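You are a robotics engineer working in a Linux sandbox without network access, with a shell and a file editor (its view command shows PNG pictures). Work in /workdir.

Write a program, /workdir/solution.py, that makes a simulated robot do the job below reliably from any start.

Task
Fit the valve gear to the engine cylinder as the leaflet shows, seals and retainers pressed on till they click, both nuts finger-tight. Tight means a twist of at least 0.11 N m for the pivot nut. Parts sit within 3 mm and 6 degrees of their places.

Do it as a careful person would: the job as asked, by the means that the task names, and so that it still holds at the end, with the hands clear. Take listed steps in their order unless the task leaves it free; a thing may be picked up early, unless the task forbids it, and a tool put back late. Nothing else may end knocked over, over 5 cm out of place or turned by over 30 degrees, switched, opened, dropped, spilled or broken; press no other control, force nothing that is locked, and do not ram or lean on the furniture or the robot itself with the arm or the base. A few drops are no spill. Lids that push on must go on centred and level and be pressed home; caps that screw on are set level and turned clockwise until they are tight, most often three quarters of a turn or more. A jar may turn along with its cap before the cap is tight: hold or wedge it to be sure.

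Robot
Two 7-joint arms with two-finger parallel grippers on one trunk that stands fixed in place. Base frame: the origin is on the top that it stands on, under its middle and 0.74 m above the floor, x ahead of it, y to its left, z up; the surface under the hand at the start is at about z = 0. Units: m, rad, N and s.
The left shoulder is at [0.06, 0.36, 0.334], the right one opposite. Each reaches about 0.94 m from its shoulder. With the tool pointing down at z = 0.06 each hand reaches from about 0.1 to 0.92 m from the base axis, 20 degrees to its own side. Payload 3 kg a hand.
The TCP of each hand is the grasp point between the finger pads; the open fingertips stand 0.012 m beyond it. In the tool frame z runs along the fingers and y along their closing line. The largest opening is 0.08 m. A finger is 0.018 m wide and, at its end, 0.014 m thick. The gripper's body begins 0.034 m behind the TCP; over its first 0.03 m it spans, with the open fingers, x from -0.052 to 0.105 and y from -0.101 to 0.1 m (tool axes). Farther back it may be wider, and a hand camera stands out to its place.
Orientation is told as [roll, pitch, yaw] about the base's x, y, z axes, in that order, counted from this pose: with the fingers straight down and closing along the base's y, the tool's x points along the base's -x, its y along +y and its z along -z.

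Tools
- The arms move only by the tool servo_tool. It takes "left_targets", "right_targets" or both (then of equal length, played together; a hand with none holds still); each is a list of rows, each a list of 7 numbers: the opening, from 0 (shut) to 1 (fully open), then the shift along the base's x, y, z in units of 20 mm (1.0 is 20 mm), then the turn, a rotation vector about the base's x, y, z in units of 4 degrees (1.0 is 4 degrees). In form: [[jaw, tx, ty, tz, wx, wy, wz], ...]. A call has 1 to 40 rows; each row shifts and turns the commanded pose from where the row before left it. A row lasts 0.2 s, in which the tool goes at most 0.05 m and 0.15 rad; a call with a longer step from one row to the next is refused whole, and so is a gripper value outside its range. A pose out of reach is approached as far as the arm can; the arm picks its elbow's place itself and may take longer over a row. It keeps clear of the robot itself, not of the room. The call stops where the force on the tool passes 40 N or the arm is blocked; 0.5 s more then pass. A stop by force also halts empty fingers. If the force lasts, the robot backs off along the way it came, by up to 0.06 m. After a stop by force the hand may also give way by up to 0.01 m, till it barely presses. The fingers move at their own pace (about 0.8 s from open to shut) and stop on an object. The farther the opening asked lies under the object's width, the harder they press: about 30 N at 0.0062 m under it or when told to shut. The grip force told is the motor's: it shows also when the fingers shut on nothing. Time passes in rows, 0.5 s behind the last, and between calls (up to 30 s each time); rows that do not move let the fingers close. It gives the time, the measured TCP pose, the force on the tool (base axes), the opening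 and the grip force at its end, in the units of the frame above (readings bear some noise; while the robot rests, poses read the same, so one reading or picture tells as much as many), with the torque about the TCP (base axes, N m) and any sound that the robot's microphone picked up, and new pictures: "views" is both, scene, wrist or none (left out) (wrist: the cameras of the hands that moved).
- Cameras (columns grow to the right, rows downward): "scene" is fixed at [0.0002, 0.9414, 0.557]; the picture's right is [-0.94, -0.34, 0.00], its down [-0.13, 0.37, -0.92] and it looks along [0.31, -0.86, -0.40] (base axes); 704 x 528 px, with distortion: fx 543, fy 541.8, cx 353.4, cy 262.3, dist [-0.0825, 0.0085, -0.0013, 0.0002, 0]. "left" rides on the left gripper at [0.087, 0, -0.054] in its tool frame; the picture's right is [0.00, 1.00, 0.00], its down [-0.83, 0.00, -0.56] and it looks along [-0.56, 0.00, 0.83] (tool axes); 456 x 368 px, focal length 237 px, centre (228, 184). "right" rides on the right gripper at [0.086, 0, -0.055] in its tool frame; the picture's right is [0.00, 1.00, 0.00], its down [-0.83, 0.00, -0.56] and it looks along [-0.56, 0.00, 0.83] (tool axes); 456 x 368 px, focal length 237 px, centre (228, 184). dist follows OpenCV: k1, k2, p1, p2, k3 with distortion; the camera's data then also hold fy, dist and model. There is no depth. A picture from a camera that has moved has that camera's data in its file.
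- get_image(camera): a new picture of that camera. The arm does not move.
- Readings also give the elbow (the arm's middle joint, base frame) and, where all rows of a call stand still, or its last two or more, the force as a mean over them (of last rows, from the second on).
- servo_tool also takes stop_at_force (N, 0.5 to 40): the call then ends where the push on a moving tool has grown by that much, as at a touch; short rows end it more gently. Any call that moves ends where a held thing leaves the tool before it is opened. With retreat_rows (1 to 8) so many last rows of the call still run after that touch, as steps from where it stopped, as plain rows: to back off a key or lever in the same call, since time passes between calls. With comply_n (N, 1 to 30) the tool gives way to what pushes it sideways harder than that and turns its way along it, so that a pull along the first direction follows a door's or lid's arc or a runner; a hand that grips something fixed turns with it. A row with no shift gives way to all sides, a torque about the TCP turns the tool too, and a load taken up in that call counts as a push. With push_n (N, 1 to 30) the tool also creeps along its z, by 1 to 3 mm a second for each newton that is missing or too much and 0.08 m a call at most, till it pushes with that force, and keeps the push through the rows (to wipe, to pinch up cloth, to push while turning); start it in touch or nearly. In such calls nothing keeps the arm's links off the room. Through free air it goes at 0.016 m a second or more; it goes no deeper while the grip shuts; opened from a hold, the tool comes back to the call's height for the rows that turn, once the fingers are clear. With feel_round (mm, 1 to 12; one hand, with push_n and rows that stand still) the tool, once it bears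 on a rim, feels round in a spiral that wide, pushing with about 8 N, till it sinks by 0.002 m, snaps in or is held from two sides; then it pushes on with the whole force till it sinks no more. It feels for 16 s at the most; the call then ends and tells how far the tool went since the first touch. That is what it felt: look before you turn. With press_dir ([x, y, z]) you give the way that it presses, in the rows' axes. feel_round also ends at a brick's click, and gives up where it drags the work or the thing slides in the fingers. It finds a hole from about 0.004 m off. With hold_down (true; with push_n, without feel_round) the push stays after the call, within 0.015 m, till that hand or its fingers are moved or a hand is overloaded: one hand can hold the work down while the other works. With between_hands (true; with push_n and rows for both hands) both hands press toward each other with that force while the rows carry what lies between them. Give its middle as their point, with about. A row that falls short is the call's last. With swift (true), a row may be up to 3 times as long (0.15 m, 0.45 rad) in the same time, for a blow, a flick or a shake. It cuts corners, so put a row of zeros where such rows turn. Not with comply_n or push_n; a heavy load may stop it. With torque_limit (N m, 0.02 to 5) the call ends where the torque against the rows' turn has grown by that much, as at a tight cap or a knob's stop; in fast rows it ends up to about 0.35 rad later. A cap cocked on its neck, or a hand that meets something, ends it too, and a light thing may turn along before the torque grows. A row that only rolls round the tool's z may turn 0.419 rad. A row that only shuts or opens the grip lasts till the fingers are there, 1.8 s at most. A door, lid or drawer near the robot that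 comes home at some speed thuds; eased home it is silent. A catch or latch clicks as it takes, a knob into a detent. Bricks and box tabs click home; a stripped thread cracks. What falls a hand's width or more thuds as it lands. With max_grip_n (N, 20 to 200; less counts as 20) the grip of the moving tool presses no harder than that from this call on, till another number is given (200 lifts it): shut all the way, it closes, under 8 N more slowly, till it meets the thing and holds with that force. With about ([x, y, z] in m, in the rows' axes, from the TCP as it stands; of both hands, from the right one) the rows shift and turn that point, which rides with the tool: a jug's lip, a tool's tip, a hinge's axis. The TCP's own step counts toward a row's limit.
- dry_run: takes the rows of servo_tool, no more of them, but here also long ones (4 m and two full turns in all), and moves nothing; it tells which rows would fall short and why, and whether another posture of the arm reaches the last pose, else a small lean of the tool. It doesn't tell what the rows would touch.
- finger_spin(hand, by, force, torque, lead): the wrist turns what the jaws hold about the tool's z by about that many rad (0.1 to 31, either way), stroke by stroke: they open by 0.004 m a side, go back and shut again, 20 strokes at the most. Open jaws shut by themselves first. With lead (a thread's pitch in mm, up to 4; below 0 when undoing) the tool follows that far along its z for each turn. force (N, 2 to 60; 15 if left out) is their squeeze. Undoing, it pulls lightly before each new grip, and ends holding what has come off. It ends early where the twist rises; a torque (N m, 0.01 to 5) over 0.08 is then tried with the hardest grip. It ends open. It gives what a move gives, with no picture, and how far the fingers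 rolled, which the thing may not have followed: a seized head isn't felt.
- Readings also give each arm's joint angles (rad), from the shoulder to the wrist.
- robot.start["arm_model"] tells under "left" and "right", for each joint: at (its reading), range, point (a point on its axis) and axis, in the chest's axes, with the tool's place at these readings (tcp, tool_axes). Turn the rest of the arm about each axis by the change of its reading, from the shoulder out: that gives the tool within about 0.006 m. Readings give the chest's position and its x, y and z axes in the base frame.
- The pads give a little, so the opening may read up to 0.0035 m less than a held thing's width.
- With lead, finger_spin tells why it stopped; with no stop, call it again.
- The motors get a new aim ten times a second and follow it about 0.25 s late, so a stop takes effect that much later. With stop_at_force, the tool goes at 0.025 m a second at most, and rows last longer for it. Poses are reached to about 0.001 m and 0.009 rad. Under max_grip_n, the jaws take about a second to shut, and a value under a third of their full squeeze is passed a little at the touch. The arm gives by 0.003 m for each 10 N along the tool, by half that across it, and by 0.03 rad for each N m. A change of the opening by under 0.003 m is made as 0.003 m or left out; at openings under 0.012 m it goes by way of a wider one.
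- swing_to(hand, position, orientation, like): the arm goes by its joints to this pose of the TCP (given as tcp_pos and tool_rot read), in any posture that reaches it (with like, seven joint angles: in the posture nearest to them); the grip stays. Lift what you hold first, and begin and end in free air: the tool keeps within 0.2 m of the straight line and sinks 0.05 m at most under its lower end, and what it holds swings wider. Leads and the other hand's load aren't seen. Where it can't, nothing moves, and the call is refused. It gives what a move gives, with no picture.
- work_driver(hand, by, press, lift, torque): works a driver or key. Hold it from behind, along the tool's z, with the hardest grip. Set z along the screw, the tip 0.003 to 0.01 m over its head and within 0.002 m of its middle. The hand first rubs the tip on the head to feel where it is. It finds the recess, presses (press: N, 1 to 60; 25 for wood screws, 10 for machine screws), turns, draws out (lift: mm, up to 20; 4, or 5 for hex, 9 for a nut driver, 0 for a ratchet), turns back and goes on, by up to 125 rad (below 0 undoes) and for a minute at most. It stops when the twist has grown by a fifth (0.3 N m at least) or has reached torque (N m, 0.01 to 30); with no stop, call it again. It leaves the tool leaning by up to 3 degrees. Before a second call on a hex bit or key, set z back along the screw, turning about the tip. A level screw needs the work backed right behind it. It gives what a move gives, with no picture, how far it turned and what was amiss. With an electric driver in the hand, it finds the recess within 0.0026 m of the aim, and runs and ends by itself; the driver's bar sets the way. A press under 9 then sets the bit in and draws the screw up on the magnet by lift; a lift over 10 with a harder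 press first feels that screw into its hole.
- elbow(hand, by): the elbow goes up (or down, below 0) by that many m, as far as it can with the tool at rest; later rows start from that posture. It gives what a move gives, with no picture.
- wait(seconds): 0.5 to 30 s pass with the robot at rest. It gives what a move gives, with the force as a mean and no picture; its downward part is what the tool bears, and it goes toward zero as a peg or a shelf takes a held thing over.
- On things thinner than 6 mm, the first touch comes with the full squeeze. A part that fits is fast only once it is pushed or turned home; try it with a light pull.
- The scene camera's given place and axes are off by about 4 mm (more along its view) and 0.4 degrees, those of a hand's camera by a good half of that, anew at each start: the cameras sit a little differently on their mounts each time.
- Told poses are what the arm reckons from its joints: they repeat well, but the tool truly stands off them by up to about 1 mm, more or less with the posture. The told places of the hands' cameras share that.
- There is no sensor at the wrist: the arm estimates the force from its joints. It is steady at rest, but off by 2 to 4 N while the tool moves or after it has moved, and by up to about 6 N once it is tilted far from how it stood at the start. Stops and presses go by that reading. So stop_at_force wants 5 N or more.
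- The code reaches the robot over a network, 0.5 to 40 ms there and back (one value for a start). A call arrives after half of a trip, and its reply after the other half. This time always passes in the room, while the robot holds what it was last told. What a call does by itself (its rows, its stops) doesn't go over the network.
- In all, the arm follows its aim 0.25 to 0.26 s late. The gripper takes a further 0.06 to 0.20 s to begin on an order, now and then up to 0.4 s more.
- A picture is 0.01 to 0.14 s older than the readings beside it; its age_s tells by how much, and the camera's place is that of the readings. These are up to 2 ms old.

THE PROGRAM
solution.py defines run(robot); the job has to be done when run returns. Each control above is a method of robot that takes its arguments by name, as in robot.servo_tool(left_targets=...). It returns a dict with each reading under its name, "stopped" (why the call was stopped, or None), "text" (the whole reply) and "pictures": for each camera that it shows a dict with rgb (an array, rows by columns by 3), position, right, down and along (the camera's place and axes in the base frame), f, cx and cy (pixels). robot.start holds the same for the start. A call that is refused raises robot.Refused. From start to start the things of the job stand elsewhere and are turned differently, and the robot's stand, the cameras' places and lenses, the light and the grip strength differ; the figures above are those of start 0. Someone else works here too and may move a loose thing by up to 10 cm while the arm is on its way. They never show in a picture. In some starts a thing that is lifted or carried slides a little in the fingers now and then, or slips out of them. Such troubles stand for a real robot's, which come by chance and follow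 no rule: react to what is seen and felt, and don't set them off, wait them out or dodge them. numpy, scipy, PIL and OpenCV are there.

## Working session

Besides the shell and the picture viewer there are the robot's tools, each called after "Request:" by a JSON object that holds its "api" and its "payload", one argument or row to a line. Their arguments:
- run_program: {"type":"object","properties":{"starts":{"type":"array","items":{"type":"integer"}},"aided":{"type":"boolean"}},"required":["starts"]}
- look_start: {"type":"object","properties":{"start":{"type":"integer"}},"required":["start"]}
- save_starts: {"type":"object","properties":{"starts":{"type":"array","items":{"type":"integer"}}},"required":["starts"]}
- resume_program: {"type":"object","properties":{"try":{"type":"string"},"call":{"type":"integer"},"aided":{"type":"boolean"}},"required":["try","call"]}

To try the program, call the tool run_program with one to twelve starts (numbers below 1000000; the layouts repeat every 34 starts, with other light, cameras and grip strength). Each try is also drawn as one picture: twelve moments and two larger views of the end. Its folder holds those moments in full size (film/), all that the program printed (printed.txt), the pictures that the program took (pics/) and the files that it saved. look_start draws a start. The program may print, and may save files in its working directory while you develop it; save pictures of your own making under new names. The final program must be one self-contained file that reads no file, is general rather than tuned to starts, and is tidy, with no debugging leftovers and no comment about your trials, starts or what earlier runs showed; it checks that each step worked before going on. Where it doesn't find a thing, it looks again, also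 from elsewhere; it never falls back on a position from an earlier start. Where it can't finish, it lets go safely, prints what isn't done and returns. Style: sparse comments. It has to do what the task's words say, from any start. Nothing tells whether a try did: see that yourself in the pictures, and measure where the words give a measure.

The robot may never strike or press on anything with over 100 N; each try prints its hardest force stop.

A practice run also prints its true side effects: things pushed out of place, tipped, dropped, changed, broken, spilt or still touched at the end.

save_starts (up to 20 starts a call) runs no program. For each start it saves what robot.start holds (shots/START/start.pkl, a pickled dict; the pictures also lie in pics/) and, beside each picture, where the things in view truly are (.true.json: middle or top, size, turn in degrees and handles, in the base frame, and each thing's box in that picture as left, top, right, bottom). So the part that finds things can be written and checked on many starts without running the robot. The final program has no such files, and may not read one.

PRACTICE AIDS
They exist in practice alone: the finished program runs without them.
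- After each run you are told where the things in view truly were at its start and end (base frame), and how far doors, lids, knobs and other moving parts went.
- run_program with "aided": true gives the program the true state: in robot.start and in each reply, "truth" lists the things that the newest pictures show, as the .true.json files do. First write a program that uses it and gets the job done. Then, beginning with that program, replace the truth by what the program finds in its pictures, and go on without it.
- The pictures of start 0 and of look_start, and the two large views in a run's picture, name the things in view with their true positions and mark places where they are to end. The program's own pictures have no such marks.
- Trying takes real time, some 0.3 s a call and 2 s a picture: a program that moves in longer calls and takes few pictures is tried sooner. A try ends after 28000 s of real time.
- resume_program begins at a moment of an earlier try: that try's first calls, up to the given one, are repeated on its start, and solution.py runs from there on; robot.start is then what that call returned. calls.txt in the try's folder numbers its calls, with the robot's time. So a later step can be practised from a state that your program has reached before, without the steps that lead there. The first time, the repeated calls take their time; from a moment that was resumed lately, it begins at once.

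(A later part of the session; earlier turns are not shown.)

```bash
cd /workdir && cat src/50_plan.py src/46_find.py
```

```text
FREE_AIR = 0.18
LEAST_GAP = 0.002
WORST_ENGINE = Pose((0.28, 0.5, 0))


def crowding(gap):
    return 0.02 * (max(0.0, 0.012 - gap) / MM) ** 2


class Bench:
    """What is known of the things round the robot."""

    def __init__(self):
        self.engine = self.holder = self.leaflet = None
        self.loose, self.fitted, self.clutter = [], [], np.zeros((0, 4))

    def free(self, kind):
        return [side for side in SIDES if (kind, side) not in self.fitted]

    def fixtures(self):
        pieces = TRUNK_PIECES + [moved(kind.solid, self.engine @ kind.place(side)) for kind, side in self.fitted]
        for some, pose in (ENGINE_PIECES, self.engine), (HOLDER_PIECES, self.holder), (LEAFLET_PIECES, self.leaflet):
            pieces += [moved(piece, pose) for piece in some if pose]
        return pieces

    def suspect(self):
        """The space above the clutter, where thin things may stand unseen."""
        feet = self.clutter[self.clutter[:, 2] < 0.01][::2, :3]
        return np.vstack([balls(feet + lift * UP, 0.025) for lift in (0.045, 0.09)])

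    def solid(self, but=None):
        room = np.r_[ROOM, FAR_LEAFLETS] + (*(self.engine or WORST_ENGINE).p[:2], 0, 0)
        return np.vstack([room, self.clutter, *self.fixtures()]
                         + [thing.solid for thing in self.loose if thing is not but])


LEANS = -0.55, 0.9


def setting_lean(load):
    """The hand's lean at which the held part is best set down, and how far off its rest it is then."""
    sine, _, cosine = load.pose.R[:, 2] * (1, 1, -1)
    wanted = np.arctan2(sine, cosine)
    if load.kind is ROD:
        wanted -= np.copysign(np.pi / 2, wanted + 0.2)
    lean = np.clip(wanted, *LEANS)
    rise = (attitude(0, lean) @ load.pose.R)[2, 2]
    return lean, np.arcsin(min(abs(rise), 1)) if load.kind is ROD else np.arccos(np.clip(rise, -1, 1))


class Grasp:
    """A way to take a thing; load is the thing in the tool's frame once the fingers are shut.

    The hand may stand turned by skew and shifted across its fingers, which then draw the thing in.
    """

    def __init__(self, thing, tcp, yaw, lean, skew=0.0, across=0.0):
        kind, axes = thing.kind, attitude(yaw, lean)
        self.width = np.ptp(thing.pose(kind.corners) @ axes[:, 1])
        self.opening = round(min(self.width + 0.013 + 2 * abs(across) + 0.04 * abs(skew), WIDEST), 3)
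        fingers, rest = hand_depth(axes, self.opening)
        tcp = tcp + UP * max(0.0, thing.lowest + max(fingers + 0.001, rest + 0.004) - tcp[2])
        self.load = Thing(kind, kind.squared(Pose(tcp, axes).inverse() @ thing.pose))
        self.tool = Pose(tcp + turn(0, 0, yaw + skew)[:, 1] * across, attitude(yaw + skew, lean))
        self.cost = 3 * abs(skew) + 40 * abs(across) + (2 * abs(lean) if thing.upright else 0.0)
        self.direct, self.arm, self.joints, self.path = False, None, None, None


def plain_grasps(thing):
    """Grasps in which the part can be fitted."""
    kind = thing.kind
    if thing.upright:
        period = np.pi if kind is ROCKER else kind.period or np.pi / 12
        for yaw, lean in itertools.product(np.arange(0, 6.28, period), (0, 0.25, -0.3, 0.5) if kind is ROD else (0,)):
            yield Grasp(thing, thing.pose(kind.hold * UP), thing.pose.yaw + yaw, lean)
    elif kind is ROD:
        for way, lean in itertools.product((1, -1), (0.9, 0.8)):
            along = way * thing.pose.R[:, 2]
            yield Grasp(thing, thing.middle - 0.06 * along, np.arctan2(-along[1], -along[0]), lean)


def odd_grasp(thing, traits):
    """A grasp that serves to set a part upright, or to bring it out of a tight place.

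    Its five traits go from -1 to 1.
    """
    kind, up = thing.kind, thing.pose.R[:, 2]
    heading, lean, along, across, skew = traits
    lean, yaw, lengthwise = np.clip(0.2 + 0.9 * lean, *LEANS), np.pi * heading, False
    if kind is ROCKER or abs(up[2]) < 0.99:
        quarters = 2 * round(heading) if kind is ROD else round(2 * heading)
        yaw = quarters * np.pi / 2 + (thing.pose.yaw if kind is ROCKER else np.arctan2(up[1], up[0]))
        skew *= 0.15 if quarters % 2 else 0.5 * (kind is ROCKER)
        lengthwise = kind in (ROCKER, ROD) and quarters % 2 == 0
    else:
        skew = 0.0
    along *= 0.022 if lengthwise else 0.004
    axes = attitude(yaw, lean)
    spare = max(WIDEST - 0.014 - np.ptp(thing.pose(kind.corners) @ axes[:, 1]) - 0.04 * abs(skew), 0)
    tcp = thing.pose(kind.waist) - 0.006 * axes[:, 2] + along * turn(0, 0, yaw)[:, 0]
    grasp = Grasp(thing, tcp, yaw, lean, skew, across * spare / 2)
    grasp.cost += (40 if lengthwise else 150) * abs(along) + 5 * max(setting_lean(grasp.load)[1] - 0.15, 0)
    return grasp


def descent(tool, top):
    lifts = [lift for lift in (0.2, 0.14, 0.09, 0.06, 0.035, 0.015, 0.0) if tool.p[2] + lift < top - 0.02]
    return [tool.raised(lift) for lift in [top - tool.p[2]] + lifts]


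def travel_height(kind=None):
    return FREE_AIR + 0.025 + max(kind.hold if kind else 0.0, 0.02)


class Planner:
    def __init__(self, bench, arms):
        self.bench, self.arms = bench, arms
        self.attempt, self.failures = None, collections.deque(maxlen=16)

    def other(self, arm):
        return self.arms[1 - self.arms.index(arm)]

    def obstacles(self, arm, but=None):
        return np.r_[self.bench.solid(but), self.other(arm).parked]

    def note_failure(self):
        """Makes the last choice of arm, pose and posture, and those like it, dearer."""
        if self.attempt:
            self.failures.append(self.attempt)
        self.attempt = None

    def way(self, arm, end, shunned):
        """Postures through which the arm swings to the end in free air, or None."""
        body, other, chance = arm.body, self.other(arm), np.random.default_rng(0)
        solid = np.r_[self.bench.solid(), other.body.solid(other.joints), AIR_FLOOR]
        solid = solid[solid[:, 2] + solid[:, 3] > FREE_AIR - 0.04]

        def leeway(joints):
            tool = body.forward(joints)[0]
            return min(hand_gap(tool, WIDEST, solid), body.links_gap(joints, solid),
                       gap_between(moved(arm.load.solid[::3], tool), solid) if arm.load else 1)

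        def free(start, stop):
            return all(all(norm(joints - spot) > 0.07 for spot in shunned)
                       and leeway(joints) > min(0.01, *[gap + 0.01 * norm(joints - at) for at, gap in ends])
                       for joints in chance.permutation(np.linspace(start, stop, int(norm(stop - start) / 0.12) + 3)))

        ends = [(joints, leeway(joints) - 0.003) for joints in (arm.joints, end)]
        if free(arm.joints, end):
            return body.stages(arm.joints, end)
        trees = [[arm.joints]], [[end]]
        for spread in np.linspace(0.1, 0.8, 1500):
            first, last = (tree[chance.integers(len(tree))][-1] for tree in trees)
            via = first + chance.random() * (last - first) + chance.normal(0, spread, 7)
            tool = body.forward(via)[0]
            if body.slack(via).min() < 0.08 or tool.R[2, 2] > -0.3 or tool.p[2] > 0.65 or leeway(via) < 0.012:
                continue
            links = [next((stops + [via] for stops in sorted(tree, key=lambda stops: norm(stops[-1] - via))[:3]
                           if free(stops[-1], via)), None) for tree in trees]
            if all(links):
                stops = [arm.joints]
                ahead = links[0][1:] + links[1][-2::-1]
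                while ahead:
                    skip = next((k for k in range(len(ahead) - 1, 0, -1) if free(stops[-1], ahead[k])), 0)
                    stops, ahead = stops + body.stages(stops[-1], ahead[skip]), ahead[skip + 1:]
                return stops[1:]
            for tree, link in zip(trees, links):
                tree.extend([link] if link else [])
        return None

    def viewpoint(self, arms, target, ranges, yaws, leans):
        """The first of these ways to aim a camera at the target that is open: arm, path and posture."""
        engine = self.bench.engine and self.bench.engine.inverse()
        solids = {arm: self.obstacles(arm) for arm in arms}
        for distance, lean, yaw, arm in itertools.product(ranges, leans, yaws, arms):
            axes = attitude(yaw, lean)
            eye = target - distance * axes @ arm.mount.R[:, 2]
            tool = Pose(eye - axes @ arm.mount.p, axes)
            if engine and target[2] < 0.05 and ENGINE.hides(engine([target]), engine(eye))[0]:
                continue
            path = descent(tool, travel_height()) if tool.p[2] < travel_height() - 0.02 else [tool]
            joints, cost = self.route(arm, path, WIDEST, solids[arm])
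            if cost < 1.0:
                return arm, path, joints
        return None

    def posture(self, arm, poses, solid, most=np.inf):
        """The best posture to start from and its cost, to which earlier failures add up to most."""
        best, goal = (None, np.inf), poses[-1]
        for joints, strain in arm.body.routes(poses, solid):
            strain += min(most, sum(0.5 + (norm(turn_of(tool.R @ goal.R.T)) < 0.2) for other, tool, at in self.failures
                                    if other is arm and norm((tool.p - goal.p)[:2]) < 0.04
                                    and np.abs(at - joints)[:4].max() < 0.8))
            best = min(best, (joints, strain), key=operator.itemgetter(1))
            if best[1] < 0.3:
                break
        return best

    def route(self, arm, poses, opening, solid):
        """The same, with the cost of the hand's coming close to things."""
        near_hand, gap = np.r_[solid, arm.body.stand], np.inf
        for pose in poses[::-1]:
            gap = min(gap, hand_gap(pose, opening, near_hand))
            if gap < LEAST_GAP:
                return None, np.inf
        joints, strain = self.posture(arm, poses, solid)
        return joints, strain + crowding(gap) + 2 * (hand_gap(poses[-1], opening, self.bench.suspect()) < 0)

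    def fitting(self, arm, load, side):
        """The best turn of a held part on its post, with the posture above it and the cost."""
        kind, held, solid, options = load.kind, load.pose, self.obstacles(arm), []
        for yaw in (0.0,) if kind is ROCKER else (0.0, np.pi):
            tool = self.bench.engine @ kind.place(side) @ Pose.flat(0, 0, 0, yaw) @ held.inverse()
            joints, cost = self.posture(arm, descent(tool, travel_height(kind)), solid, 1.2)
            if abs(tool.R[2, 0]) > 0.1 and hand_gap(tool, kind.width + 0.005, solid) < 0:
                cost = np.inf
            options.append((yaw, joints, cost + 0.6 * (tool.R[0, 0] > 0)))
        return min(options, key=lambda option: option[2])

    def surroundings(self, thing):
        solid = np.vstack([self.bench.solid(thing)] + [arm.body.stand for arm in self.arms])
        return solid[norm(solid[:, :3] - thing.middle) < 0.33 + solid[:, 3]]

    def roomy(self, thing, grasps):
        """The grasps that leave the hand room, each after the least that it can cost."""
        solid = self.surroundings(thing)
        options = []
        for grasp in grasps:
            if hand_gap(grasp.tool, grasp.opening, solid[::9]) > LEAST_GAP:
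                gap = min(hand_gap(grasp.tool, opening, solid)
                          for opening in np.arange(grasp.opening, min(grasp.width, grasp.opening - MM), -0.02))
                if gap > LEAST_GAP:
                    eye = grasp.tool.raised(0.035)(self.arms[0].mount.p)
                    local = self.bench.engine.inverse()
                    grasp.cost += 3 * ENGINE.hides(local([thing.middle]), local(eye))[0]
                    options.append((grasp.cost + crowding(gap) + 0.1 * grasp.tool.R[0, 0], grasp))
        return sorted(options, key=lambda option: option[0])

    def direct_grasp(self, thing, side, busy):
        """The cheapest grasp in which the arm can go on to fit the part, or None."""
        options = self.roomy(thing, plain_grasps(thing))
        best, least, fittings = None, 3.5, {}
        for arm in sorted(self.arms, key=lambda arm: arm is not busy):
            solid = self.obstacles(arm, thing)
            for bound, grasp in options:
                key = arm.name, *grasp.load.pose.R.round(2).flat
                if key not in fittings:
                    fittings[key] = self.fitting(arm, grasp.load, side)[2]
                extra = fittings[key] + 0.3 * (arm is not busy)
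                if bound + extra + 0.3 < least:
                    path = descent(grasp.tool, travel_height(thing.kind))
                    joints, cost = self.route(arm, path, grasp.opening, solid)
                    if grasp.cost + cost + extra < least:
                        best, least = grasp, grasp.cost + cost + extra
                        best.direct, best.arm, best.joints, best.path = True, arm, joints, path
        return best

    def any_grasp(self, thing):
        """The cheapest grasp from which the part can be set down better, or None."""
        chance = np.random.default_rng(1)
        traits = chance.uniform(-1, 1, (3000, 5)) * (chance.random((3000, 5)) < (1, 1, 0.55, 0.55, 0.55))
        return self.cheapest(thing, [odd_grasp(thing, some) for some in traits]) \
            or self.cheapest(thing, self.wriggled(thing, traits, chance))

    def wriggled(self, thing, starts, chance):
        """Grasps for a very tight place: the roomiest of the starts, changed bit by bit for more room."""
        solid = self.surroundings(thing)

        def room(traits):
            grasp = odd_grasp(thing, traits)
            return min(hand_gap(grasp.tool, grasp.opening, solid), 0.008) - 0.001 * grasp.cost

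        for traits in sorted(starts, key=room)[-50:]:
            best = room(traits)
            for spread in np.linspace(0.3, 0.05, 80):
                trial = np.clip(traits + spread * chance.normal(size=5) * (0.1, 0.3, 1, 1, 1), -1, 1)
                best, traits = max((best, traits), (room(trial), trial), key=operator.itemgetter(0))
            yield odd_grasp(thing, traits)

    def cheapest(self, thing, grasps):
        options = self.roomy(thing, grasps)
        options = options[:30] + options[30::max(1, len(options) // 80)]
        solids = {arm: self.obstacles(arm, thing) for arm in self.arms}
        best, least, barred = None, np.inf, []
        for (bound, grasp), arm in itertools.product(options, self.arms):
            path = descent(grasp.tool, travel_height(thing.kind))
            if bound + 0.5 < least and self.route(arm, path[-2:], grasp.opening, solids[arm])[0] is not None:
                joints, cost = self.route(arm, path, grasp.opening, solids[arm])
                if joints is None and len(barred) < 20:
                    barred.append(grasp)
                    path = self.bent(arm, path, grasp.opening, solids[arm])
                    joints, cost = self.route(arm, path, grasp.opening, solids[arm])
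                    cost += 0.5
                if grasp.cost + cost < least:
                    best, least = grasp, grasp.cost + cost
                    best.arm, best.joints, best.path = arm, joints, path
        return best

    def bent(self, arm, path, opening, solid):
        """The straight descent, bent higher up so that the arm gets through, if that can be done."""
        body, chance, near_hand = arm.body, np.random.default_rng(0), np.r_[solid, arm.body.stand]
        beam = [(0.0, path[-2:], joints) for joints, _ in body.routes(path[-2:], solid)]
        for rise in np.diff([pose.p[2] for pose in path[-2::-1]]):
            options = []
            for (cost, poses, joints), wander in itertools.product(beam, chance.normal(size=(14, 5))):
                pose = Pose(poses[0].p + rise * np.r_[0.8 * wander[:2], 1], turn(*2 * rise * wander[2:]) @ poses[0].R)
                joints = body.solve(pose, joints)
                if joints is not None and body.slack(joints).min() > 0.05 and body.links_gap(joints, solid) > 0.005:
                    gap = min(hand_gap(step, opening, near_hand) for step in between(poses[0], pose, 0.02))
                    if gap > LEAST_GAP:
                        cost += crowding(gap) / 4 + 3 * max(0.3 - body.slack(joints).min(), 0) + 0.1 * norm(wander)
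                        options.append((cost, [pose] + poses, joints))
            beam = sorted(options, key=operator.itemgetter(0))[:4]
        return beam[0][1] if beam else path

    def staging(self, arm, side):
        """Where to set the held part down for a better grasp: the path, its posture and the part there."""
        load, kind, solid = arm.load, arm.load.kind, self.obstacles(arm)
        things = np.r_[solid[solid[:, 3] < 0.12], arm.body.stand]
        low = things[things[:, 2] - things[:, 3] < 0.04]
        tall = things[(things[:, 2] + things[:, 3] > 0.045) & (things[:, 2] < 0.2)]
        spots = self.bench.engine(block(range(-200, 141, 20), range(-280, 301, 20), (0,)))
        room = np.minimum(*[np.min(cdist(spots[:, :2], some[:, :2]) - some[:, 3], 1) / wanted
                            for some, wanted in ((low, 0.04 + kind.patch[0] * MM / 2), (tall, 0.13))])
        reach = np.min([norm((spots - each.body.shoulder)[:, :2]) for each in self.arms], 0)
        merit = np.minimum(room, 1.1) - 0.3 * norm(spots - arm.pose.p) - 5 * np.maximum(0.33 - reach, 0)
        lean, options = setting_lean(load)[0], []
        for share, spot in itertools.product((1, 0.75, 0.4), spots[np.argsort(-merit)[:60:3]]):
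            outward = spot - arm.body.shoulder
            for yaw in np.arctan2(outward[1], outward[0]) + np.array([0, 0.8, -0.8, 1.57, -1.57, 2.4, -2.4, np.pi]):
                axes = attitude(yaw, share * lean)
                tool = kind.standing(spot, axes @ load.pose.R) @ load.pose.inverse()
                fingers, rest = hand_depth(axes, arm.opening + 0.012)
                tool = tool.raised(max(0.0, spot[2] + max(fingers, rest + 0.003) - tool.p[2]))
                path = descent(tool, travel_height(kind))
                joints, cost = self.route(arm, path, arm.opening + 0.012, solid)
                if cost > 0.8 or gap_between(moved(load.solid, tool), low) < 0.015:
                    continue
                thing = Thing(kind, kind.fallen(spot, tool.R @ load.pose.R))
                options.append((path, joints, thing))
                if len(options) > 20 or not (thing.upright or kind is ROD) or self.direct_grasp(thing, side, arm):
                    return options[0 if len(options) > 20 else -1]
        return options[0] if options else None


def lattice(low, high, pitch, heights):
    xs, ys = (np.arange(a, b, pitch) for a, b in zip(low, high))
    return np.stack(np.meshgrid(xs, ys, heights, indexing="ij"), -1)


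def likeliest(views, paint, inside, outside, low, high, yaws, pitch, allowed=(0.2, 0.5)):
    """The three poses at which the points inside best show the paint, and those outside don't."""
    places = lattice(low, high, pitch, [0.0])
    merit = np.zeros((len(yaws), *places.shape[:2]))
    for (index, yaw), view in itertools.product(enumerate(yaws), views):
        for points, wanted in ((inside, 1), (outside, 0)):
            pixels = view.project(places + points @ turn(0, 0, yaw).T)
            misfit = np.abs(sample(view.paints[paint], pixels) - wanted)
            merit[index] += np.mean((allowed[wanted] - misfit) * view.sees(pixels), -1)
    peaks = np.argwhere(merit == ndimage.maximum_filter(merit, (3, 9, 9)))
    peaks = sorted(peaks, key=lambda peak: -merit[tuple(peak)])[:3]
    return [Pose.flat(*places[i, j, 0], yaws[k]) for k, i, j in peaks]


def best_placed(shape, views, guesses):
    """The guess, refined, that the pictures bear out best; None if they bear out none."""
    fits = [fit_edges(shape, views, lambda values, view: view.camera.inverse() @ Pose.flat(*values),
                      (*guess.p, guess.yaw), (0.01, 0.01, 0.001, 0.05), (7, 5, 4, 3, 2, 2)) for guess in guesses]
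    values, support = max(fits, key=lambda fit: fit[1].sum())
    return Pose.flat(*values) if support.max() > 0.35 else None


def fence(x, y, z):
    """Points round a rectangle with these half sizes (mm)."""
    points = block(np.linspace(-x, x, 5), np.linspace(-y, y, 5), (z,))
    return points[np.any(np.abs(points[:, :2]) > (0.99 * x * MM, 0.99 * y * MM), 1)]


def find_engine(views):
    guesses = likeliest(views, "pale", np.r_[fence(42, 43, DECK), fence(59, 64, 5)],
                        np.r_[fence(73, 78, 0), fence(90, 95, 0)], (0.2, -0.3), (0.55, 0.6), (-0.1, 0, 0.1), 0.005)
    return best_placed(ENGINE, views, guesses)


def find_holder(views, engine):
    guesses = likeliest(views, "brown", np.r_[fence(24, 40, 41), fence(12, 20, 41)], fence(42, 58, 20),
                        engine.p[:2] - (0.2, 0.36), engine.p[:2] + (0.2, 0.36), (-0.15, 0, 0.15), 0.005,
                        (0.03, 0.85))
    return best_placed(HOLDER, views, [guesses[0].shifted(by) for by in block(range(-20, 21, 10), (-8, 0, 8), (0,))])


def find_leaflet(views, engine):
    along = np.linspace(-203, 203, 21)
    inside = np.r_[on_leaflet(along, 7), on_leaflet((-203, 203), np.c_[20:200:30])] * MM
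    outside = np.r_[block((-10,), along[::2], (0,)), block((6,), (-280, -250, -235, -222, 222, 235, 250, 280), (5,))]
    guesses = likeliest(views, "pale", inside, outside, engine.p[:2] + (0.09, -0.25), engine.p[:2] + (0.28, 0.3),
                        np.arange(-0.28, 0.29, 0.04), 0.008)
    return best_placed(LEAFLET, views, guesses[:1])


class Chart:
    """The colours just above a level, as the views agree on them, between two corners."""
    PITCH = 0.0015

    def __init__(self, views, low, high, level=0.0):
        self.places = lattice(low, high, self.PITCH, [level + 0.009])[:, :, 0]
        total, sums = np.zeros(self.places.shape[:2], np.float32), {}
        for view in views:
            pixels = view.project(self.places)
            weight = np.float32(view.sees(pixels) * (0.3 / norm(self.places - view.camera.p)) ** 3)
            total += weight
            for name, paint in view.paints.items():
                sums[name] = sums.get(name, 0) + weight * sample(paint, pixels)
        self.paints = {name: value / (total + 0.03) for name, value in sums.items()}

    def spots(self, kind, others):
        """Merit, place and direction of the patches that look like the part, apart from the others."""
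        length, width = kind.patch
        ticks = np.arange(-(length // 3 + 9), length // 3 + 10) * self.PITCH / MM
        grid = np.stack(np.meshgrid(ticks, ticks, indexing="ij"), -1)
        merit, yaws = np.zeros((2, *self.places.shape[:2]), np.float32)
        for yaw in np.arange(0, np.pi, width / length / 2) if length > width else [0.0]:
            local = np.abs(grid @ turn(0, 0, yaw)[:2, :2])
            beyond = norm(np.maximum(local - ((length - width) / 2, 0), 0)) - width / 2
            inside, around = beyond < 0, (beyond > 4) & (beyond < 9)
            kernel = inside / inside.sum() - 1.3 * around / around.sum()
            match = np.max([share * cv2.filter2D(self.paints[name], -1, kernel)
                            for name, share in zip(kind.paints, (1, 0.8))], 0)
            yaws[match > merit] = yaw + np.pi / 2 * (kind is ROD)
            merit = np.maximum(merit, match)
        peaks = np.argwhere((merit > 0.15) & (merit == ndimage.maximum_filter(merit, 13)))
        return [(merit[i, j], self.places[i, j] - 0.009 * UP, yaws[i, j]) for i, j in peaks
                if all(gap_between(balls(self.places[i, j], 0), other.solid) > 0.003 for other in others)]


def find_clutter(views, known, low, high):
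    """Balls over what else stands on the bench: the columns of space that no view looks through."""
    places = lattice(low, high, 0.01, np.arange(0.004, 0.16, 0.014))
    free, filled = np.zeros((2, *places.shape[:3]), bool)
    for view in views:
        pixels, plain = view.project(places), ~ndimage.binary_opening(view.paints["any"] > 0.6)
        off = sample(np.float32(ndimage.distance_transform_edt(plain)), pixels)
        off *= norm(places - view.camera.p) / view.focal[0]
        free |= view.sees(pixels) & (off > 0.007)
        filled |= view.sees(pixels) & (off < 0.004)
    for solid in known:
        free |= KDTree(solid[:, :2]).query(places[:, :, :1, :2])[0] < 0.02 + solid[:, 3].max()
    taken = np.logical_and.accumulate(~free, 2) & filled[..., :1]
    return balls(places[taken & ~ndimage.binary_erosion(taken)], 0.002)
```

```bash
cd /workdir && cat src/37_parts.py src/45_sight.py src/40_arm.py
```

```text
def seal_shape():
    shape = Shape().ring(0, 0, 11, 6.2).ring(0, 0, 11, 3.5).ring(0, 0, 6, 6.2).ring(0, 0, 0, 7.25)
    shape.ring(0, 0, 0, 4.1).wall(0, 0, 1, 5, 7.3).wall(0, 0, 7.5, 10, 6.2)
    return shape.post(0, 0, 6, 11, 6.2).post(0, 0, 0, 6, 7.3)


def spring_shape():
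    shape = Shape().ring(0, 0, 31.7, 11.7).ring(0, 0, 1.9, 11.7, 1).wall(0, 0, 3, 30, 11.6, 1)
    return shape.post(0, 0, 0, 31.7, 11.7)


def retainer_shape():
    shape = Shape().ring(0, 0, 8.9, 12.5).ring(0, 0, 8.9, 3.5, 1).ring(0, 0, 4.8, 12.5)
    shape.ring(0, 0, 0, 7.1).ring(0, 0, 0, 3.9).wall(0, 0, 5.5, 8, 12.5).wall(0, 0, 1.5, 4, 8)
    return shape.post(0, 0, 4.8, 8.9, 12.5).post(0, 0, 0, 5.4, 7.3)


def rod_shape():
    shape = Shape().wall(0, 0, 2, 127, 3, pitch=4).ring(0, 0, 129, 3).ring(0, 0, 0, 3)
    return shape.post(0, 0, 0, 129, 3)


def rocker_shape():
    half = [(32.7, 3), (31, 5), (10, 9.05), (-29, 9.05), (-32.2, 7.8), (-33.3, 5)]
    top = half + [(x, -y) for x, y in half[::-1]]
    shape = Shape().outline(top, 11.8, pitch=2.5).ring(0, 0, 12, 4.15, 1).ring(-25, 0, 12, 6.05)
    shape.ring(0, 0, 8.3, 4.4, 1).ring(-25, 0, 2, 6.3).prism(top, 8.4, 11.8).post(-25, 0, 11, 15, 3.5)
    for y in (-9, 9):
        shape.line((-27, y, 0), (10, y, 0)).line((10, y, 0), (10, y, 8), pitch=2.5)
        shape.prism([(x, across + 0.9 * y) for x, across in rectangle(-27, 10, 0.9)], 0, 9)
    return shape


def nut_shape():
    corners = 9.1 * circle(6)[:, :2]
    shape = Shape().outline(corners, 16, pitch=2).ring(0, 0, 16, 4.15, 1).ring(0, 0, 1.1, 7.7, 1)
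    shape.outline(corners, 4.3, 1, pitch=3).ring(0, 0, 0, 4.5, 1)
    for corner in corners:
        shape.line((*corner, 5), (*corner, 15), pitch=3)
    return shape.prism(corners, 4.3, 16).post(0, 0, 0.6, 5, 7.5)


def column(radius, height):
    return chain((0, 0, radius * MM / 2), (0, 0, (height - 0.7 * radius) * MM), radius * MM, 0.004)


class Kind:
    """A sort of part, with its foot at the origin. Sizes are given in mm.

    From afar it is a patch of one of its paints. It may lie rolled about its x by any of
    rolls (degrees), and looks the same after a turn about its z by period (0: after any turn).
    It is widest at the height waist, and is fitted with the TCP at hold above its foot. It goes on
    the post at seat, where its foot meets the post at the height entry and ends at the height rest.
    """

    def __init__(self, name, shape, solid, size, paints, patch, rolls, period, waist, hold, seat, entry, rest):
        self.name, self.shape, self.solid, self.paints, self.patch = name, shape, solid, paints, patch
        self.rolls, self.period = np.radians(rolls), np.radians(period)
        self.width, self.height = np.array(size) * MM
        self.hold, self.seat, self.entry, self.rest = np.array([hold, seat, entry, rest]) * MM
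        self.corners, self.middle, self.waist = np.vstack(shape.hulls), self.height / 2 * UP, waist * MM * UP
        self.upturned = Pose(self.height * UP, turn(np.pi, 0, 0))

    def place(self, side, height=None):
        return Pose((self.seat, side * MM, self.rest if height is None else height))

    def standing(self, spot, axes):
        """Its pose on the bench with these axes and its middle over the spot."""
        return Pose(spot - (*(axes @ self.middle)[:2], np.min(self.corners @ axes[2])), axes)

    def lying(self, spot, yaw=0.0, roll=0.0, pitch=0.0):
        return self.standing(spot, turn(0, 0, yaw) @ turn(0, pitch, 0) @ turn(roll, 0, 0))

    def fallen(self, spot, axes):
        """The pose that it should come to rest in when let go with these axes."""
        if axes[2, 2] > 0.85 and self is not ROD:
            return self.lying(spot, Pose(spot, axes).yaw)
        return self.lying(spot, np.arctan2(axes[0, 2], -axes[1, 2]), np.pi / 2)

    def squared(self, held):
        """Of the poses in the hand that look alike, the one nearest to that of a plain grasp."""
        if self in (SPRING, ROD) and held.R[2, 2] > 0:
            held = held @ self.upturned
        angle = np.arctan2(-held.R[1, 0], held.R[1, 1])
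        return held @ Pose.flat(0, 0, 0, round(angle / self.period) * self.period if self.period else angle)


SEAL = Kind("seal", seal_shape(), column(7.5, 11), (15, 11), ("green", "brass"), (10, 10),
            rolls=(0, 90, 180), period=0, waist=3.5, hold=13, seat=VALVE, entry=151, rest=111)
SPRING = Kind("spring", spring_shape(), column(12.5, 33), (24, 33), ("dark",), (24, 24),
              rolls=(0, 90), period=0, waist=17, hold=32, seat=VALVE, entry=151, rest=105)
RETAINER = Kind("retainer", retainer_shape(), balls(np.r_[8.5 * circle(12), [(0, 0, 0)]] * MM + 0.005 * UP, 0.0045),
                (25, 9), ("steel",), (22, 22),
                rolls=(0, 90, 180), period=0, waist=6.8, hold=14, seat=VALVE, entry=151, rest=134.5)
ROD = Kind("push rod", rod_shape(), column(3, 129), (6, 129), ("steel",), (125, 6),
           rolls=(90,), period=0, waist=64.5, hold=122, seat=HOLE, entry=DECK, rest=20)
ROCKER = Kind("rocker arm", rocker_shape(), crate((-32, -8, 0), (32, 8, 13), 5), (18, 15), ("brass",), (62, 16),
              rolls=(0, 90, -90, 180), period=360, waist=9, hold=15, seat=STUD, entry=158.5, rest=142.5)
NUT = Kind("nut", nut_shape(), column(9, 16), (16, 16), ("black",), (14, 14),
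           rolls=(0, 90, 180), period=60, waist=10, hold=21, seat=STUD, entry=167, rest=154)
ROD_END = Shape().wall(0, 0, 89, 128, 3, pitch=2).ring(0, 0, 129, 3).post(0, 0, 0, 129, 3)
PITCH = 1.25
KINDS = SEAL, SPRING, RETAINER, ROD, ROCKER, NUT

# What stands in the way, as convex pieces made of balls.
ENGINE_PIECES = [crate((-65, -70, 0), (65, 70, 11)), crate((-48, -49, 11), (48, 49, 110)),
                 crate((-20, -57, 20), (58, 57, 97))] \
    + [chain((x * MM, y * MM, 0.105), (x * MM, y * MM, top * MM), radius * MM, 0.004)
       for y in SIDES for x, top, radius in ((STUD, 148, 5.4), (STUD, 163, 4), (VALVE, 148, 3.3))]
HOLDER_PIECES = [crate((-29, -45, 0), (29, 45, 41))]
LEAFLET_PIECES = [np.r_[balls(on_leaflet(np.r_[-215:216:10], np.c_[0:266:10]) * MM, 0.004),
                        np.vstack([chain((0, y, 0), (0.17, y, z), 0.004, 0.012)
                                   for y in (-0.21, 0.21) for z in np.linspace(0, 0.25, 12)])]]
TRUNK_PIECES = [chain((0, 0, 0), (0, 0, 0.04), 0.047, 0.01), crate((-90, -28, 60), (62, 28, 95), 10),
                chain((0, 0, 0.09), (-0.05, 0, 0.7), 0.04, 0.02)]
# Huge balls stand for the floor of the free air, the wall behind the engine and the shelf above it.
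AIR_FLOOR = balls((0.3, 0, -999.83), 1000.0)
ROOM = balls([(100.41, 0, 0.3), (60.39, 0, 80.6)], 100.0)
# Beyond the engine's stretch of the bench, other leaflets stand along the wall.
FAR_LEAFLETS = chain((0.3, -0.58, 0.15), (0.3, -1.8, 0.15), 0.15, 0.06)


class Thing:
    def __init__(self, kind, pose, merit=1.0):
        self.kind, self.pose, self.merit, self.moved = kind, pose, merit, False

    @property
    def solid(self):
        return moved(self.kind.solid, self.pose)

    @property
    def middle(self):
        return self.pose(self.kind.middle)

    @property
    def lowest(self):
        return self.pose(self.kind.corners)[:, 2].min()

    @property
    def upright(self):
        return self.pose.R[2, 2] > 0.99


def sight_thing(thing, views, sway=0.003, twist=0.15, tilt=1e-6, lift=0.0007):
    """The part with its pose refined, and how well each picture's edges bear that out."""
    kind, middle = thing.kind, thing.middle

    def pose(values):
        axes = turn(*values[3:]) @ thing.pose.R
        return Pose(middle + values[:3] - axes @ kind.middle, axes)

    values, support = fit_edges(kind.shape, views, lambda values, view: view.camera.inverse() @ pose(values),
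                                np.zeros(6), (sway, sway, lift, tilt, tilt, twist), search=True)
    return Thing(kind, pose(values)), support


def overlap(thing, view, spill=1.0):
    """How well the part's paints cover its outline in the picture, and nothing more."""
    kind = thing.kind
    hulls = [thing.pose(hull) for hull in kind.shape.hulls]
    labels = np.zeros(view.clear.shape, np.uint8)
    for index in np.argsort([-norm(hull.mean(0) - view.camera.p) for hull in hulls]):
        corners = cv2.convexHull(np.int32(8 * np.clip(view.project(hulls[index]), -2000, 2000)))
        cv2.fillConvexPoly(labels, corners, int(index % len(kind.paints)) + 1, shift=3)
    around = (cv2.dilate(labels, np.ones((17, 17))) > 0) & (labels == 0)
    met = spilt = 0.0
    for label, name in enumerate(kind.paints, 1):
        paint = view.paints[name] * view.clear
        spilt += paint[around].sum()
        if kind is NUT:
            paint = np.maximum(paint, 0.6 * view.paints["dim"] * view.clear)
        met += paint[labels == label].sum()
    return met / (view.clear[labels > 0].sum() + spill * spilt + 10)


def judged(thing, views, **leeway):
    thing, support = sight_thing(thing, views, **leeway)
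    return support.mean() + np.mean([overlap(thing, view) for view in views]), thing


def ways_to_lie(thing, views):
    """For each way in which the part may lie, its merit and its likeliest pose; the best first."""
    kind, ranking, merit = thing.kind, [], operator.itemgetter(0)
    for roll, flip in itertools.product(kind.rolls, (0, np.pi) if kind is ROCKER else (0,)):
        if kind in (ROD, ROCKER):
            yaws = [thing.pose.yaw + flip]
        else:
            yaws = np.arange(0, 6.2, np.pi / 6) if np.sin(roll) > 0.5 else np.arange(0, kind.period + 0.01, 0.36)
        flat = max((judged(Thing(kind, kind.lying(thing.middle * (1, 1, 0), yaw, roll)), views) for yaw in yaws),
                   key=merit)
        options = [flat]
        for pitch in (-0.5, -0.2, 0, 0.2, 0.5):
            guess = kind.lying(flat[1].middle * (1, 1, 0), flat[1].pose.yaw, roll, pitch).raised(0.002)
            score, propped = judged(Thing(kind, guess), views, tilt=0.15, lift=0.003)
            if propped.lowest > -0.002 and propped.pose.R[:, 2] @ flat[1].pose.R[:, 2] < 0.99:
                options.append((score - 0.15, propped))
        ranking.append(max(options, key=merit))
    return sorted(ranking, key=merit, reverse=True)


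def sight_load(load, view):
    """The held part with its pose refined. It is taken to sit as it did, unless it has plainly slid."""
    camera, fits = (view.arm.mount @ view.arm.fix).inverse(), []
    leeways = [((7e-4, 5e-4, 2e-4), False)] + [((0.002, 5e-4, 0.002), True)] * (load.kind not in (SPRING, ROD))

    def pose(values):
        return Pose.flat(*values) @ load.pose

    for spread, search in leeways:
        values, support = fit_edges(load.kind.shape, [view], lambda values, _: camera @ pose(values),
                                    np.zeros(4), (*spread, 0.02), (5, 3, 2, 1.5, 1.5), True, search)
        fits.append((support[0] - 0.12 * search, Thing(load.kind, pose(values))))
    say('  load', [((t.middle - load.middle) * 1000, round(s, 2)) for s, t in fits])
    return max(fits, key=operator.itemgetter(0))[1]


def sight_engine(engine, views, fitted):
    def pose(values):
        return engine.shifted(values)

    values, support = fit_edges(engine_shape(fitted), views,
                                lambda values, view: view.camera.inverse() @ pose(values),
                                np.zeros(3), [0.0006] * 3, (3, 2, 1.5, 1.5))
    return pose(values), support


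def calibrate(engine, views, fitted=()):
    """The camera's offset on its mount and the engine's pose, from several pictures of it."""
    values, support = fit_edges(
        engine_shape(fitted), views, lambda values, view: (view.told @ Pose.step(values)).inverse() @ Pose.flat(*values[6:]),
        np.r_[np.zeros(6), engine.p, engine.yaw], [0.003] * 3 + [0.005] * 5 + [0.003, 0.02],
        (10, 7, 5, 3, 2, 1.5, 1.5))
    return Pose.step(values), Pose.flat(*values[6:]), support


# Folded out to the arm's own side, with the shoulder's bulge turned away from the work.
HOME = np.array([0.8, -0.45, -1.6, 1.95, -0.45, 1.2, -0.8])


class Arm:
    """One arm; fix corrects its camera's mount, and engine is where this arm finds the engine."""

    def __init__(self, robot, name):
        self.robot, self.name, self.jaw = robot, name, WIDEST
        self.fix, self.engine, self.load, self.heard, self.shaft = Pose(), None, None, "", []
        self.read(robot.start)
        self.aim = self.pose
        self.mount = self.pose.inverse() @ camera_pose(robot.start["pictures"][name])
        self.body = Body(robot.start, name, self.pose)
        self.parked = self.body.solid(HOME)

    def read(self, reply):
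        roll, pitch, yaw = reply[self.name + "_tool_rot"]
        self.pose = Pose(reply[self.name + "_tcp_pos"], attitude(yaw, pitch, roll))
        self.opening = reply[self.name + "_grip_width"]
        self.joints = np.array(reply[self.name + "_joint angles"])
        self.stopped = reply.get("stopped") or ""
        self.heard += str(reply.get("heard", ""))
        return reply

    def check_load(self):
        if self.load and ("left the tool" in self.stopped or self.opening < 0.002):
            self.load = None
            raise Slip("a part slipped out of the fingers")

    def rows(self, poses):
        return [[self.jaw / WIDEST, *((after.p - before.p) / 0.02).tolist(),
                 *(turn_of(after.R @ before.R.T) / np.radians(4)).tolist()]
                for before, after in zip([self.aim, *poses], poses)]

    def reaches(self, poses):
        return "short" not in self.robot.dry_run(**{self.name + "_targets": self.rows(poses)})["text"]

    def play(self, poses, **options):
        """Takes one row to each of the poses; tells whether the arm went through them all."""
        for first in range(0, len(poses), 40):
            batch = poses[first:first + 40]
            reply = self.read(self.robot.servo_tool(**{self.name + "_targets": self.rows(batch)}, **options))
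            cut_short = self.stopped or "out of reach" in reply["text"]
            if "row's line" in self.stopped:
                way = unit(batch[-1].p - self.aim.p)
                self.aim = self.aim.shifted(way * (way @ (self.pose.p - self.aim.p)))
            else:
                self.aim = self.pose if cut_short or "push_n" in options else batch[-1]
            self.check_load()
            if cut_short:
                return False
        return True

    def move(self, *targets, step=0.04, **options):
        poses = [self.aim]
        for target in targets:
            poses += between(poses[-1], target, step)
        return self.play(poses[1:], **options)

    def go(self, *targets, **options):
        """A move that must not meet anything."""
        if not self.move(*targets, **options) or norm(self.pose.p - self.aim.p) > 0.005:
            raise Trouble("the hand did not get through")

    def creep(self, *targets):
        """The same among the things on the bench, ready to stop at a touch."""
        self.go(*targets, step=0.02, stop_at_force=14)

    def sink(self, depth, force, step=0.001):
        """Goes straight down; tells whether that force stopped it on the way."""
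        return not self.move(self.aim.raised(-depth), step=step, stop_at_force=force)

    def feel_round(self, radius):
        """Only with the hand about upright: in a leaning one the part would swivel."""
        if self.aim.R[2, 2] < -0.85:
            self.play([self.aim] * 2, push_n=10, feel_round=radius, press_dir=[0, 0, -1])

    def swing(self, joints, pose=None):
        """Goes by the joints to the posture; tells whether it got there."""
        pose = pose or self.body.forward(joints)[0]
        angles = Rotation.from_matrix(pose.R @ FINGERS_DOWN).as_euler("xyz")
        try:
            self.read(self.robot.swing_to(hand=self.name, position=pose.p.tolist(),
                                          orientation=angles.tolist(), like=joints.tolist()))
        except self.robot.Refused:
            say('  refused', self.name, self.joints, joints)
            return False
        self.aim = self.pose if self.stopped or norm(self.pose.p - pose.p) > 0.005 else pose
        self.shaft = []
        self.check_load()
        return not self.stopped

    def withdraw(self):
        """Goes back up the way by which the hand came down."""
        if not self.load and self.jaw == 0:
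            self.let_go(0.008)
        if self.shaft[1:]:
            steps = [step for low, high in zip(self.shaft[::-1], self.shaft[-2::-1]) for step in between(low, high, 0.003)]
            here = min(steps, key=lambda step: abs(step.p[2] - self.aim.p[2]))
            above = [Pose(pose.p + (self.aim.p - here.p) * (1, 1, 0), pose.R @ here.R.T @ self.aim.R)
                     for pose in self.shaft[::-1] if pose.p[2] > self.aim.p[2] + 0.005]
            if above:
                self.move(self.aim.raised(0.005), *above, step=0.025)

    def spin(self, **options):
        reply = self.read(self.robot.finger_spin(hand=self.name, **options))
        self.aim, self.jaw = self.pose, self.opening
        return abs(reply["fingers rolled"])

    def settle(self, pose):
        """Comes down on the pose, anew till the arm sticks close enough to it."""
        aim = pose
        self.move(aim, step=0.005)
        for _ in range(5):
            miss = (pose.p - self.pose.p) * (1, 1, 0)
            if norm(miss) < 0.00035:
                break
            aim = aim.shifted(0.5 * miss)
            self.move(aim.raised(0.004), aim, step=0.002)

    def grip(self, width):
        self.jaw = float(np.clip(width, 0, WIDEST))
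        self.play([self.aim])

    def let_go(self, room):
        self.load = None
        self.grip(self.opening + room)

    def look(self):
        return View(self.robot.get_image(camera=self.name)["pictures"][self.name], self)
```

```bash
cd /workdir && grep -h "  holder" runs/03[34]_start*/log.txt | sed 's/.*holder //' | awk '{$1="";$2="";$3=""; print}' | head -70 | cut -c1-150 | head -50; grep -n "survey\|TROUBLE\|support\|holder" runs/034_start149/log.txt | tail -40 | cut -c1-260
```

```text
   1.44] [([0.34, 0.38]), ([0.47, 0.46])]
   1.42] [([0.39, 0.44]), ([0.39, 0.46])]
   -0.79] [([0.48, 0.58]), ([0.54, 0.54])]
   0.15] [([0.45, 0.61]), ([0.51, 0.52])]
   -0.31] [([0.46, 0.64]), ([0.52, 0.57])]
   -0.51] [([0.51, 0.56]), ([0.5 , 0.53])]
   -0.23] [([0.4 , 0.52]), ([0.51, 0.56])]
   -0.4 ] [([0.52, 0.59]), ([0.5 , 0.51])]
   -0.12] [([0.13, 0.12]), ([0.12, 0.14])]
   -0.54] [([0.48, 0.53]), ([0.49, 0.49])]
   -0.32] [([0.48, 0.53]), ([0.45, 0.47])]
   -0.14] [([0.45, 0.52]), ([0.53, 0.47])]
   -0.19] [([0.48, 0.57]), ([0.45, 0.51])]
   -1.17] [([0.52, 0.56]), ([0.51, 0.48])]
   -0.72] [([0.5 , 0.54]), ([0.42, 0.52])]
   0.53] [([0.3 , 0.45]), ([0.22, 0.37])]
   -1.25] [([0.59, 0.64]), ([0.57, 0.58])]
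   -0.98] [([0.62, 0.62]), ([0.11, 0.11])]
   -0.34] [([0.38, 0.42]), ([0.5 , 0.42])]
   -0.61] [([0.51, 0.54]), ([0.45, 0.48])]
   -0.39] [([0.48, 0.57]), ([0.44, 0.51])]
   -0.39] [([0.48, 0.54]), ([0.45, 0.51])]
   -0.19] [([0.49, 0.58]), ([0.47, 0.58])]
   -0.3 ] [([0.52, 0.58]), ([0.46, 0.55])]
   -0.85] [([0.56, 0.56]), ([0.48, 0.49])]
   -0.56] [([0.4 , 0.55]), ([0.3 , 0.49])]
   -0.06] [([0.53, 0.56]), ([0.36, 0.49])]
   -0.19] [([0.48, 0.58]), ([0.45, 0.44])]
   -0.72] [([0.48, 0.61]), ([0.47, 0.5 ])]
   -0.32] [([0.42, 0.5 ]), ([0.29, 0.41])]
   -0.5 ] [([0.53, 0.51]), ([0.46, 0.51])]
   -0.02] [([0.26, 0.25]), ([0.18, 0.18])]
   0.16] [([0.56, 0.62]), ([0.53, 0.52])]
   -0.3 ] [([0.45, 0.61]), ([0.54, 0.54])]
   -0.65] [([0.55, 0.58]), ([0.46, 0.54])]
   0.16] [([0.52, 0.6 ]), ([0.3 , 0.53])]
   0.36] [([0.52, 0.58]), ([0.48, 0.49])]
   0.01] [([0.52, 0.59]), ([0.52, 0.54])]
   -0.78] [([0.53, 0.56]), ([0.47, 0.56])]
   -0.26] [([0.52, 0.58]), ([0.29, 0.51])]
   -0.02] [([0.56, 0.55]), ([0.52, 0.53])]
   -0.7 ] [([0.54, 0.6 ]), ([0.09, 0.11])]
   -0.95] [([0.49, 0.38]), ([0.08, 0.11])]
   1.34] [([0.09, 0.09]), ([0.09, 0.05])]
   -0.17] [([0.11, 0.09]), ([0.11, 0.11])]
   -0.74] [([0.56, 0.55]), ([0.51, 0.53])]
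   -1.01] [([0.56, 0.56]), ([0.51, 0.51])]
   -1.53] [([0.53, 0.59]), ([0.5 , 0.53])]
   -1.08] [([0.51, 0.65]), ([0.42, 0.51])]
   -1.07] [([0.56, 0.6 ]), ([0.47, 0.52])]
204:survey 14 [('roc', 0.83, 'T[-2, 1, 0]/0'), ('roc', 0.84, 'T[0, 1, 0]/0'), ('nut', 0.66, 'T[0, -1, -1]/0'), ('nut', 0.69, 'T[-3, 0, -1]/0'), ('pus', 0.3, 'T[224, -401, -27]/70')] 1211
207:  support push rod 0 0.5 0.45908056027762684
208:TROUBLE no push rod lies where one seemed to [0.35 0.11 0.22] 
209:  holder [  81.34 -200.44   -0.29] [([0.14, 0.1 ]), ([0.14, 0.21])]
210:survey 6 [('roc', 0.77, 'T[-1, 0, 0]/0'), ('roc', 0.83, 'T[0, 1, 0]/0'), ('nut', 0.74, 'T[-3, 0, -1]/0'), ('nut', 0.74, 'T[0, -1, -1]/0'), ('pus', 0.35, 'T[24, -57, 40]/70')] 463
211:survey 14 [('roc', 0.85, 'T[-1, 0, 0]/0'), ('roc', 0.85, 'T[0, 1, 0]/0'), ('nut', 0.7, 'T[0, -1, -1]/0'), ('nut', 0.7, 'T[-3, 1, -1]/0'), ('pus', 0.35, 'T[24, -57, 40]/70')] 1332
216:TROUBLE the push rod is no longer there [ 0.42 -0.1   0.16] 
217:  holder [  79.37 -199.73   -0.4 ] [([0.08, 0.09]), ([0.15, 0.21])]
218:survey 6 [('roc', 0.8, 'T[-1, 1, 0]/0'), ('roc', 0.86, 'T[0, 1, 0]/0'), ('nut', 0.7, 'T[-1, 0, -1]/0'), ('nut', 0.72, 'T[0, 1, -1]/0'), ('pus', 0.38, 'T[-9, -5, -27]/70')] 527
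219:survey 14 [('roc', 0.8, 'T[-2, 1, 0]/0'), ('roc', 0.86, 'T[0, 1, 0]/0'), ('nut', 0.73, 'T[-1, 1, -1]/0'), ('nut', 0.74, 'T[-1, 0, -1]/0'), ('pus', 0.35, 'T[21, -57, 40]/70')] 1088
226:TROUBLE the fingers did not close on the push rod [ 0.41 -0.09  0.13] 
227:  holder [  79.65 -199.89   -0.61] [([0.12, 0.12]), ([0.1 , 0.15])]
228:survey 6 [('roc', 0.77, 'T[1, 0, 0]/0'), ('roc', 0.86, 'T[0, 1, 0]/0'), ('nut', 0.66, 'T[-1, 0, -1]/0'), ('nut', 0.69, 'T[0, 1, -1]/0'), ('pus', 0.25, 'T[23, -56, 40]/70')] 592
229:survey 14 [('roc', 0.82, 'T[-1, 0, 0]/0'), ('roc', 0.87, 'T[0, 1, 0]/0'), ('nut', 0.71, 'T[-1, 0, -1]/0'), ('nut', 0.72, 'T[0, -1, -1]/0'), ('pus', 0.27, 'T[259, -403, -27]/70')] 999
231:  support push rod 0 [] []
232:TROUBLE no push rod lies where one seemed to [0.35 0.11 0.23] 
233:  holder [  80.25 -199.98   -0.65] [([0.11, 0.12]), ([0.15, 0.16])]
234:survey 6 [('roc', 0.8, 'T[-1, 0, 0]/0'), ('roc', 0.84, 'T[0, 1, 0]/0'), ('nut', 0.73, 'T[0, -1, -1]/0'), ('nut', 0.79, 'T[-3, 0, -1]/0'), ('pus', 0.31, 'T[24, -57, 40]/70')] 891
235:survey 14 [('roc', 0.83, 'T[-1, 0, 0]/0'), ('roc', 0.85, 'T[0, 1, 0]/0'), ('nut', 0.71, 'T[0, -1, -1]/0'), ('nut', 0.71, 'T[-3, 0, -1]/0'), ('pus', 0.31, 'T[24, -57, 40]/70')] 1304
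242:TROUBLE the fingers did not close on the push rod [ 0.42 -0.1   0.13] 
243:  holder [  80.16 -200.01   -0.14] [([0.14, 0.12]), ([0.16, 0.2 ])]
244:survey 6 [('roc', 0.74, 'T[-1, 0, 0]/0'), ('roc', 0.77, 'T[0, 1, 0]/0'), ('nut', 0.67, 'T[-1, 0, -1]/0'), ('nut', 0.7, 'T[2, -1, -1]/0'), ('pus', 0.36, 'T[24, -56, 40]/70')] 425
245:survey 14 [('roc', 0.83, 'T[-1, 0, 0]/0'), ('roc', 0.83, 'T[0, 1, 0]/0'), ('nut', 0.64, 'T[-3, 0, -1]/0'), ('nut', 0.64, 'T[0, -1, -1]/0'), ('pus', 0.36, 'T[24, -56, 40]/70')] 1277
250:TROUBLE the push rod is no longer there [ 0.42 -0.1   0.16] 
251:  holder [  79.71 -199.87   -0.71] [([0.1 , 0.11]), ([0.12, 0.11])]
252:survey 6 [('roc', 0.8, 'T[-1, 1, 0]/0'), ('roc', 0.86, 'T[0, 1, 0]/0'), ('nut', 0.68, 'T[-1, 0, -1]/0'), ('nut', 0.7, 'T[0, 1, -1]/0'), ('pus', 0.28, 'T[182, -400, -27]/70')] 520
253:survey 14 [('roc', 0.81, 'T[-1, 0, 0]/0'), ('roc', 0.85, 'T[0, 1, 0]/0'), ('nut', 0.71, 'T[-1, 0, -1]/0'), ('nut', 0.72, 'T[-1, -1, -1]/0'), ('pus', 0.23, 'T[23, -54, 40]/70')] 1144
258:TROUBLE the push rod is no longer there [ 0.42 -0.1   0.16] 
259:  holder [  79.29 -199.76   -0.18] [([0.07, 0.09]), ([0.15, 0.15])]
260:survey 6 [('roc', 0.78, 'T[-1, 1, 0]/0'), ('roc', 0.87, 'T[0, 1, 0]/0'), ('nut', 0.67, 'T[0, -1, -1]/0'), ('nut', 0.7, 'T[-1, 0, -1]/0'), ('pus', 0.3, 'T[23, -57, 40]/70')] 540
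261:survey 14 [('roc', 0.81, 'T[-1, 0, 0]/0'), ('roc', 0.86, 'T[0, 1, 0]/0'), ('nut', 0.7, 'T[-1, -1, -1]/0'), ('nut', 0.72, 'T[-1, 0, -1]/0'), ('pus', 0.3, 'T[23, -57, 40]/70')] 1063
266:TROUBLE the push rod is no longer there [ 0.42 -0.1   0.16] 
267:  holder [  79.8  -199.7    -0.04] [([0.11, 0.11]), ([0.14, 0.19])]
268:survey 6 [('roc', 0.81, 'T[-1, 1, 0]/0'), ('roc', 0.83, 'T[0, 1, 0]/0'), ('nut', 0.71, 'T[0, -1, -1]/0'), ('nut', 0.79, 'T[-3, 0, -1]/0'), ('pus', 0.33, 'T[23, -56, 40]/70')] 895
269:survey 14 [('roc', 0.79, 'T[-1, 0, 0]/0'), ('roc', 0.85, 'T[0, 1, 0]/0'), ('nut', 0.7, 'T[-3, 0, -1]/0'), ('nut', 0.7, 'T[0, -1, -1]/0'), ('pus', 0.33, 'T[23, -56, 40]/70')] 1259
274:TROUBLE the push rod is no longer there [ 0.42 -0.1   0.16] 
275:  holder [  80.31 -199.92    0.1 ] [([0.16, 0.1 ]), ([0.15, 0.26])]
276:survey 6 [('roc', 0.77, 'T[-1, 0, 0]/0'), ('roc', 0.82, 'T[0, 1, 0]/0'), ('nut', 0.72, 'T[2, -1, -1]/0'), ('nut', 0.75, 'T[-3, 0, -1]/0'), ('pus', 0.41, 'T[24, -57, 41]/70')] 507
277:survey 14 [('roc', 0.84, 'T[0, 1, 0]/0'), ('roc', 0.85, 'T[-1, 0, 0]/0'), ('nut', 0.67, 'T[-3, 0, -1]/0'), ('nut', 0.7, 'T[0, -1, -1]/0'), ('pus', 0.41, 'T[24, -57, 41]/70')] 1348
282:TROUBLE the push rod is no longer there [ 0.42 -0.1   0.16] 
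```

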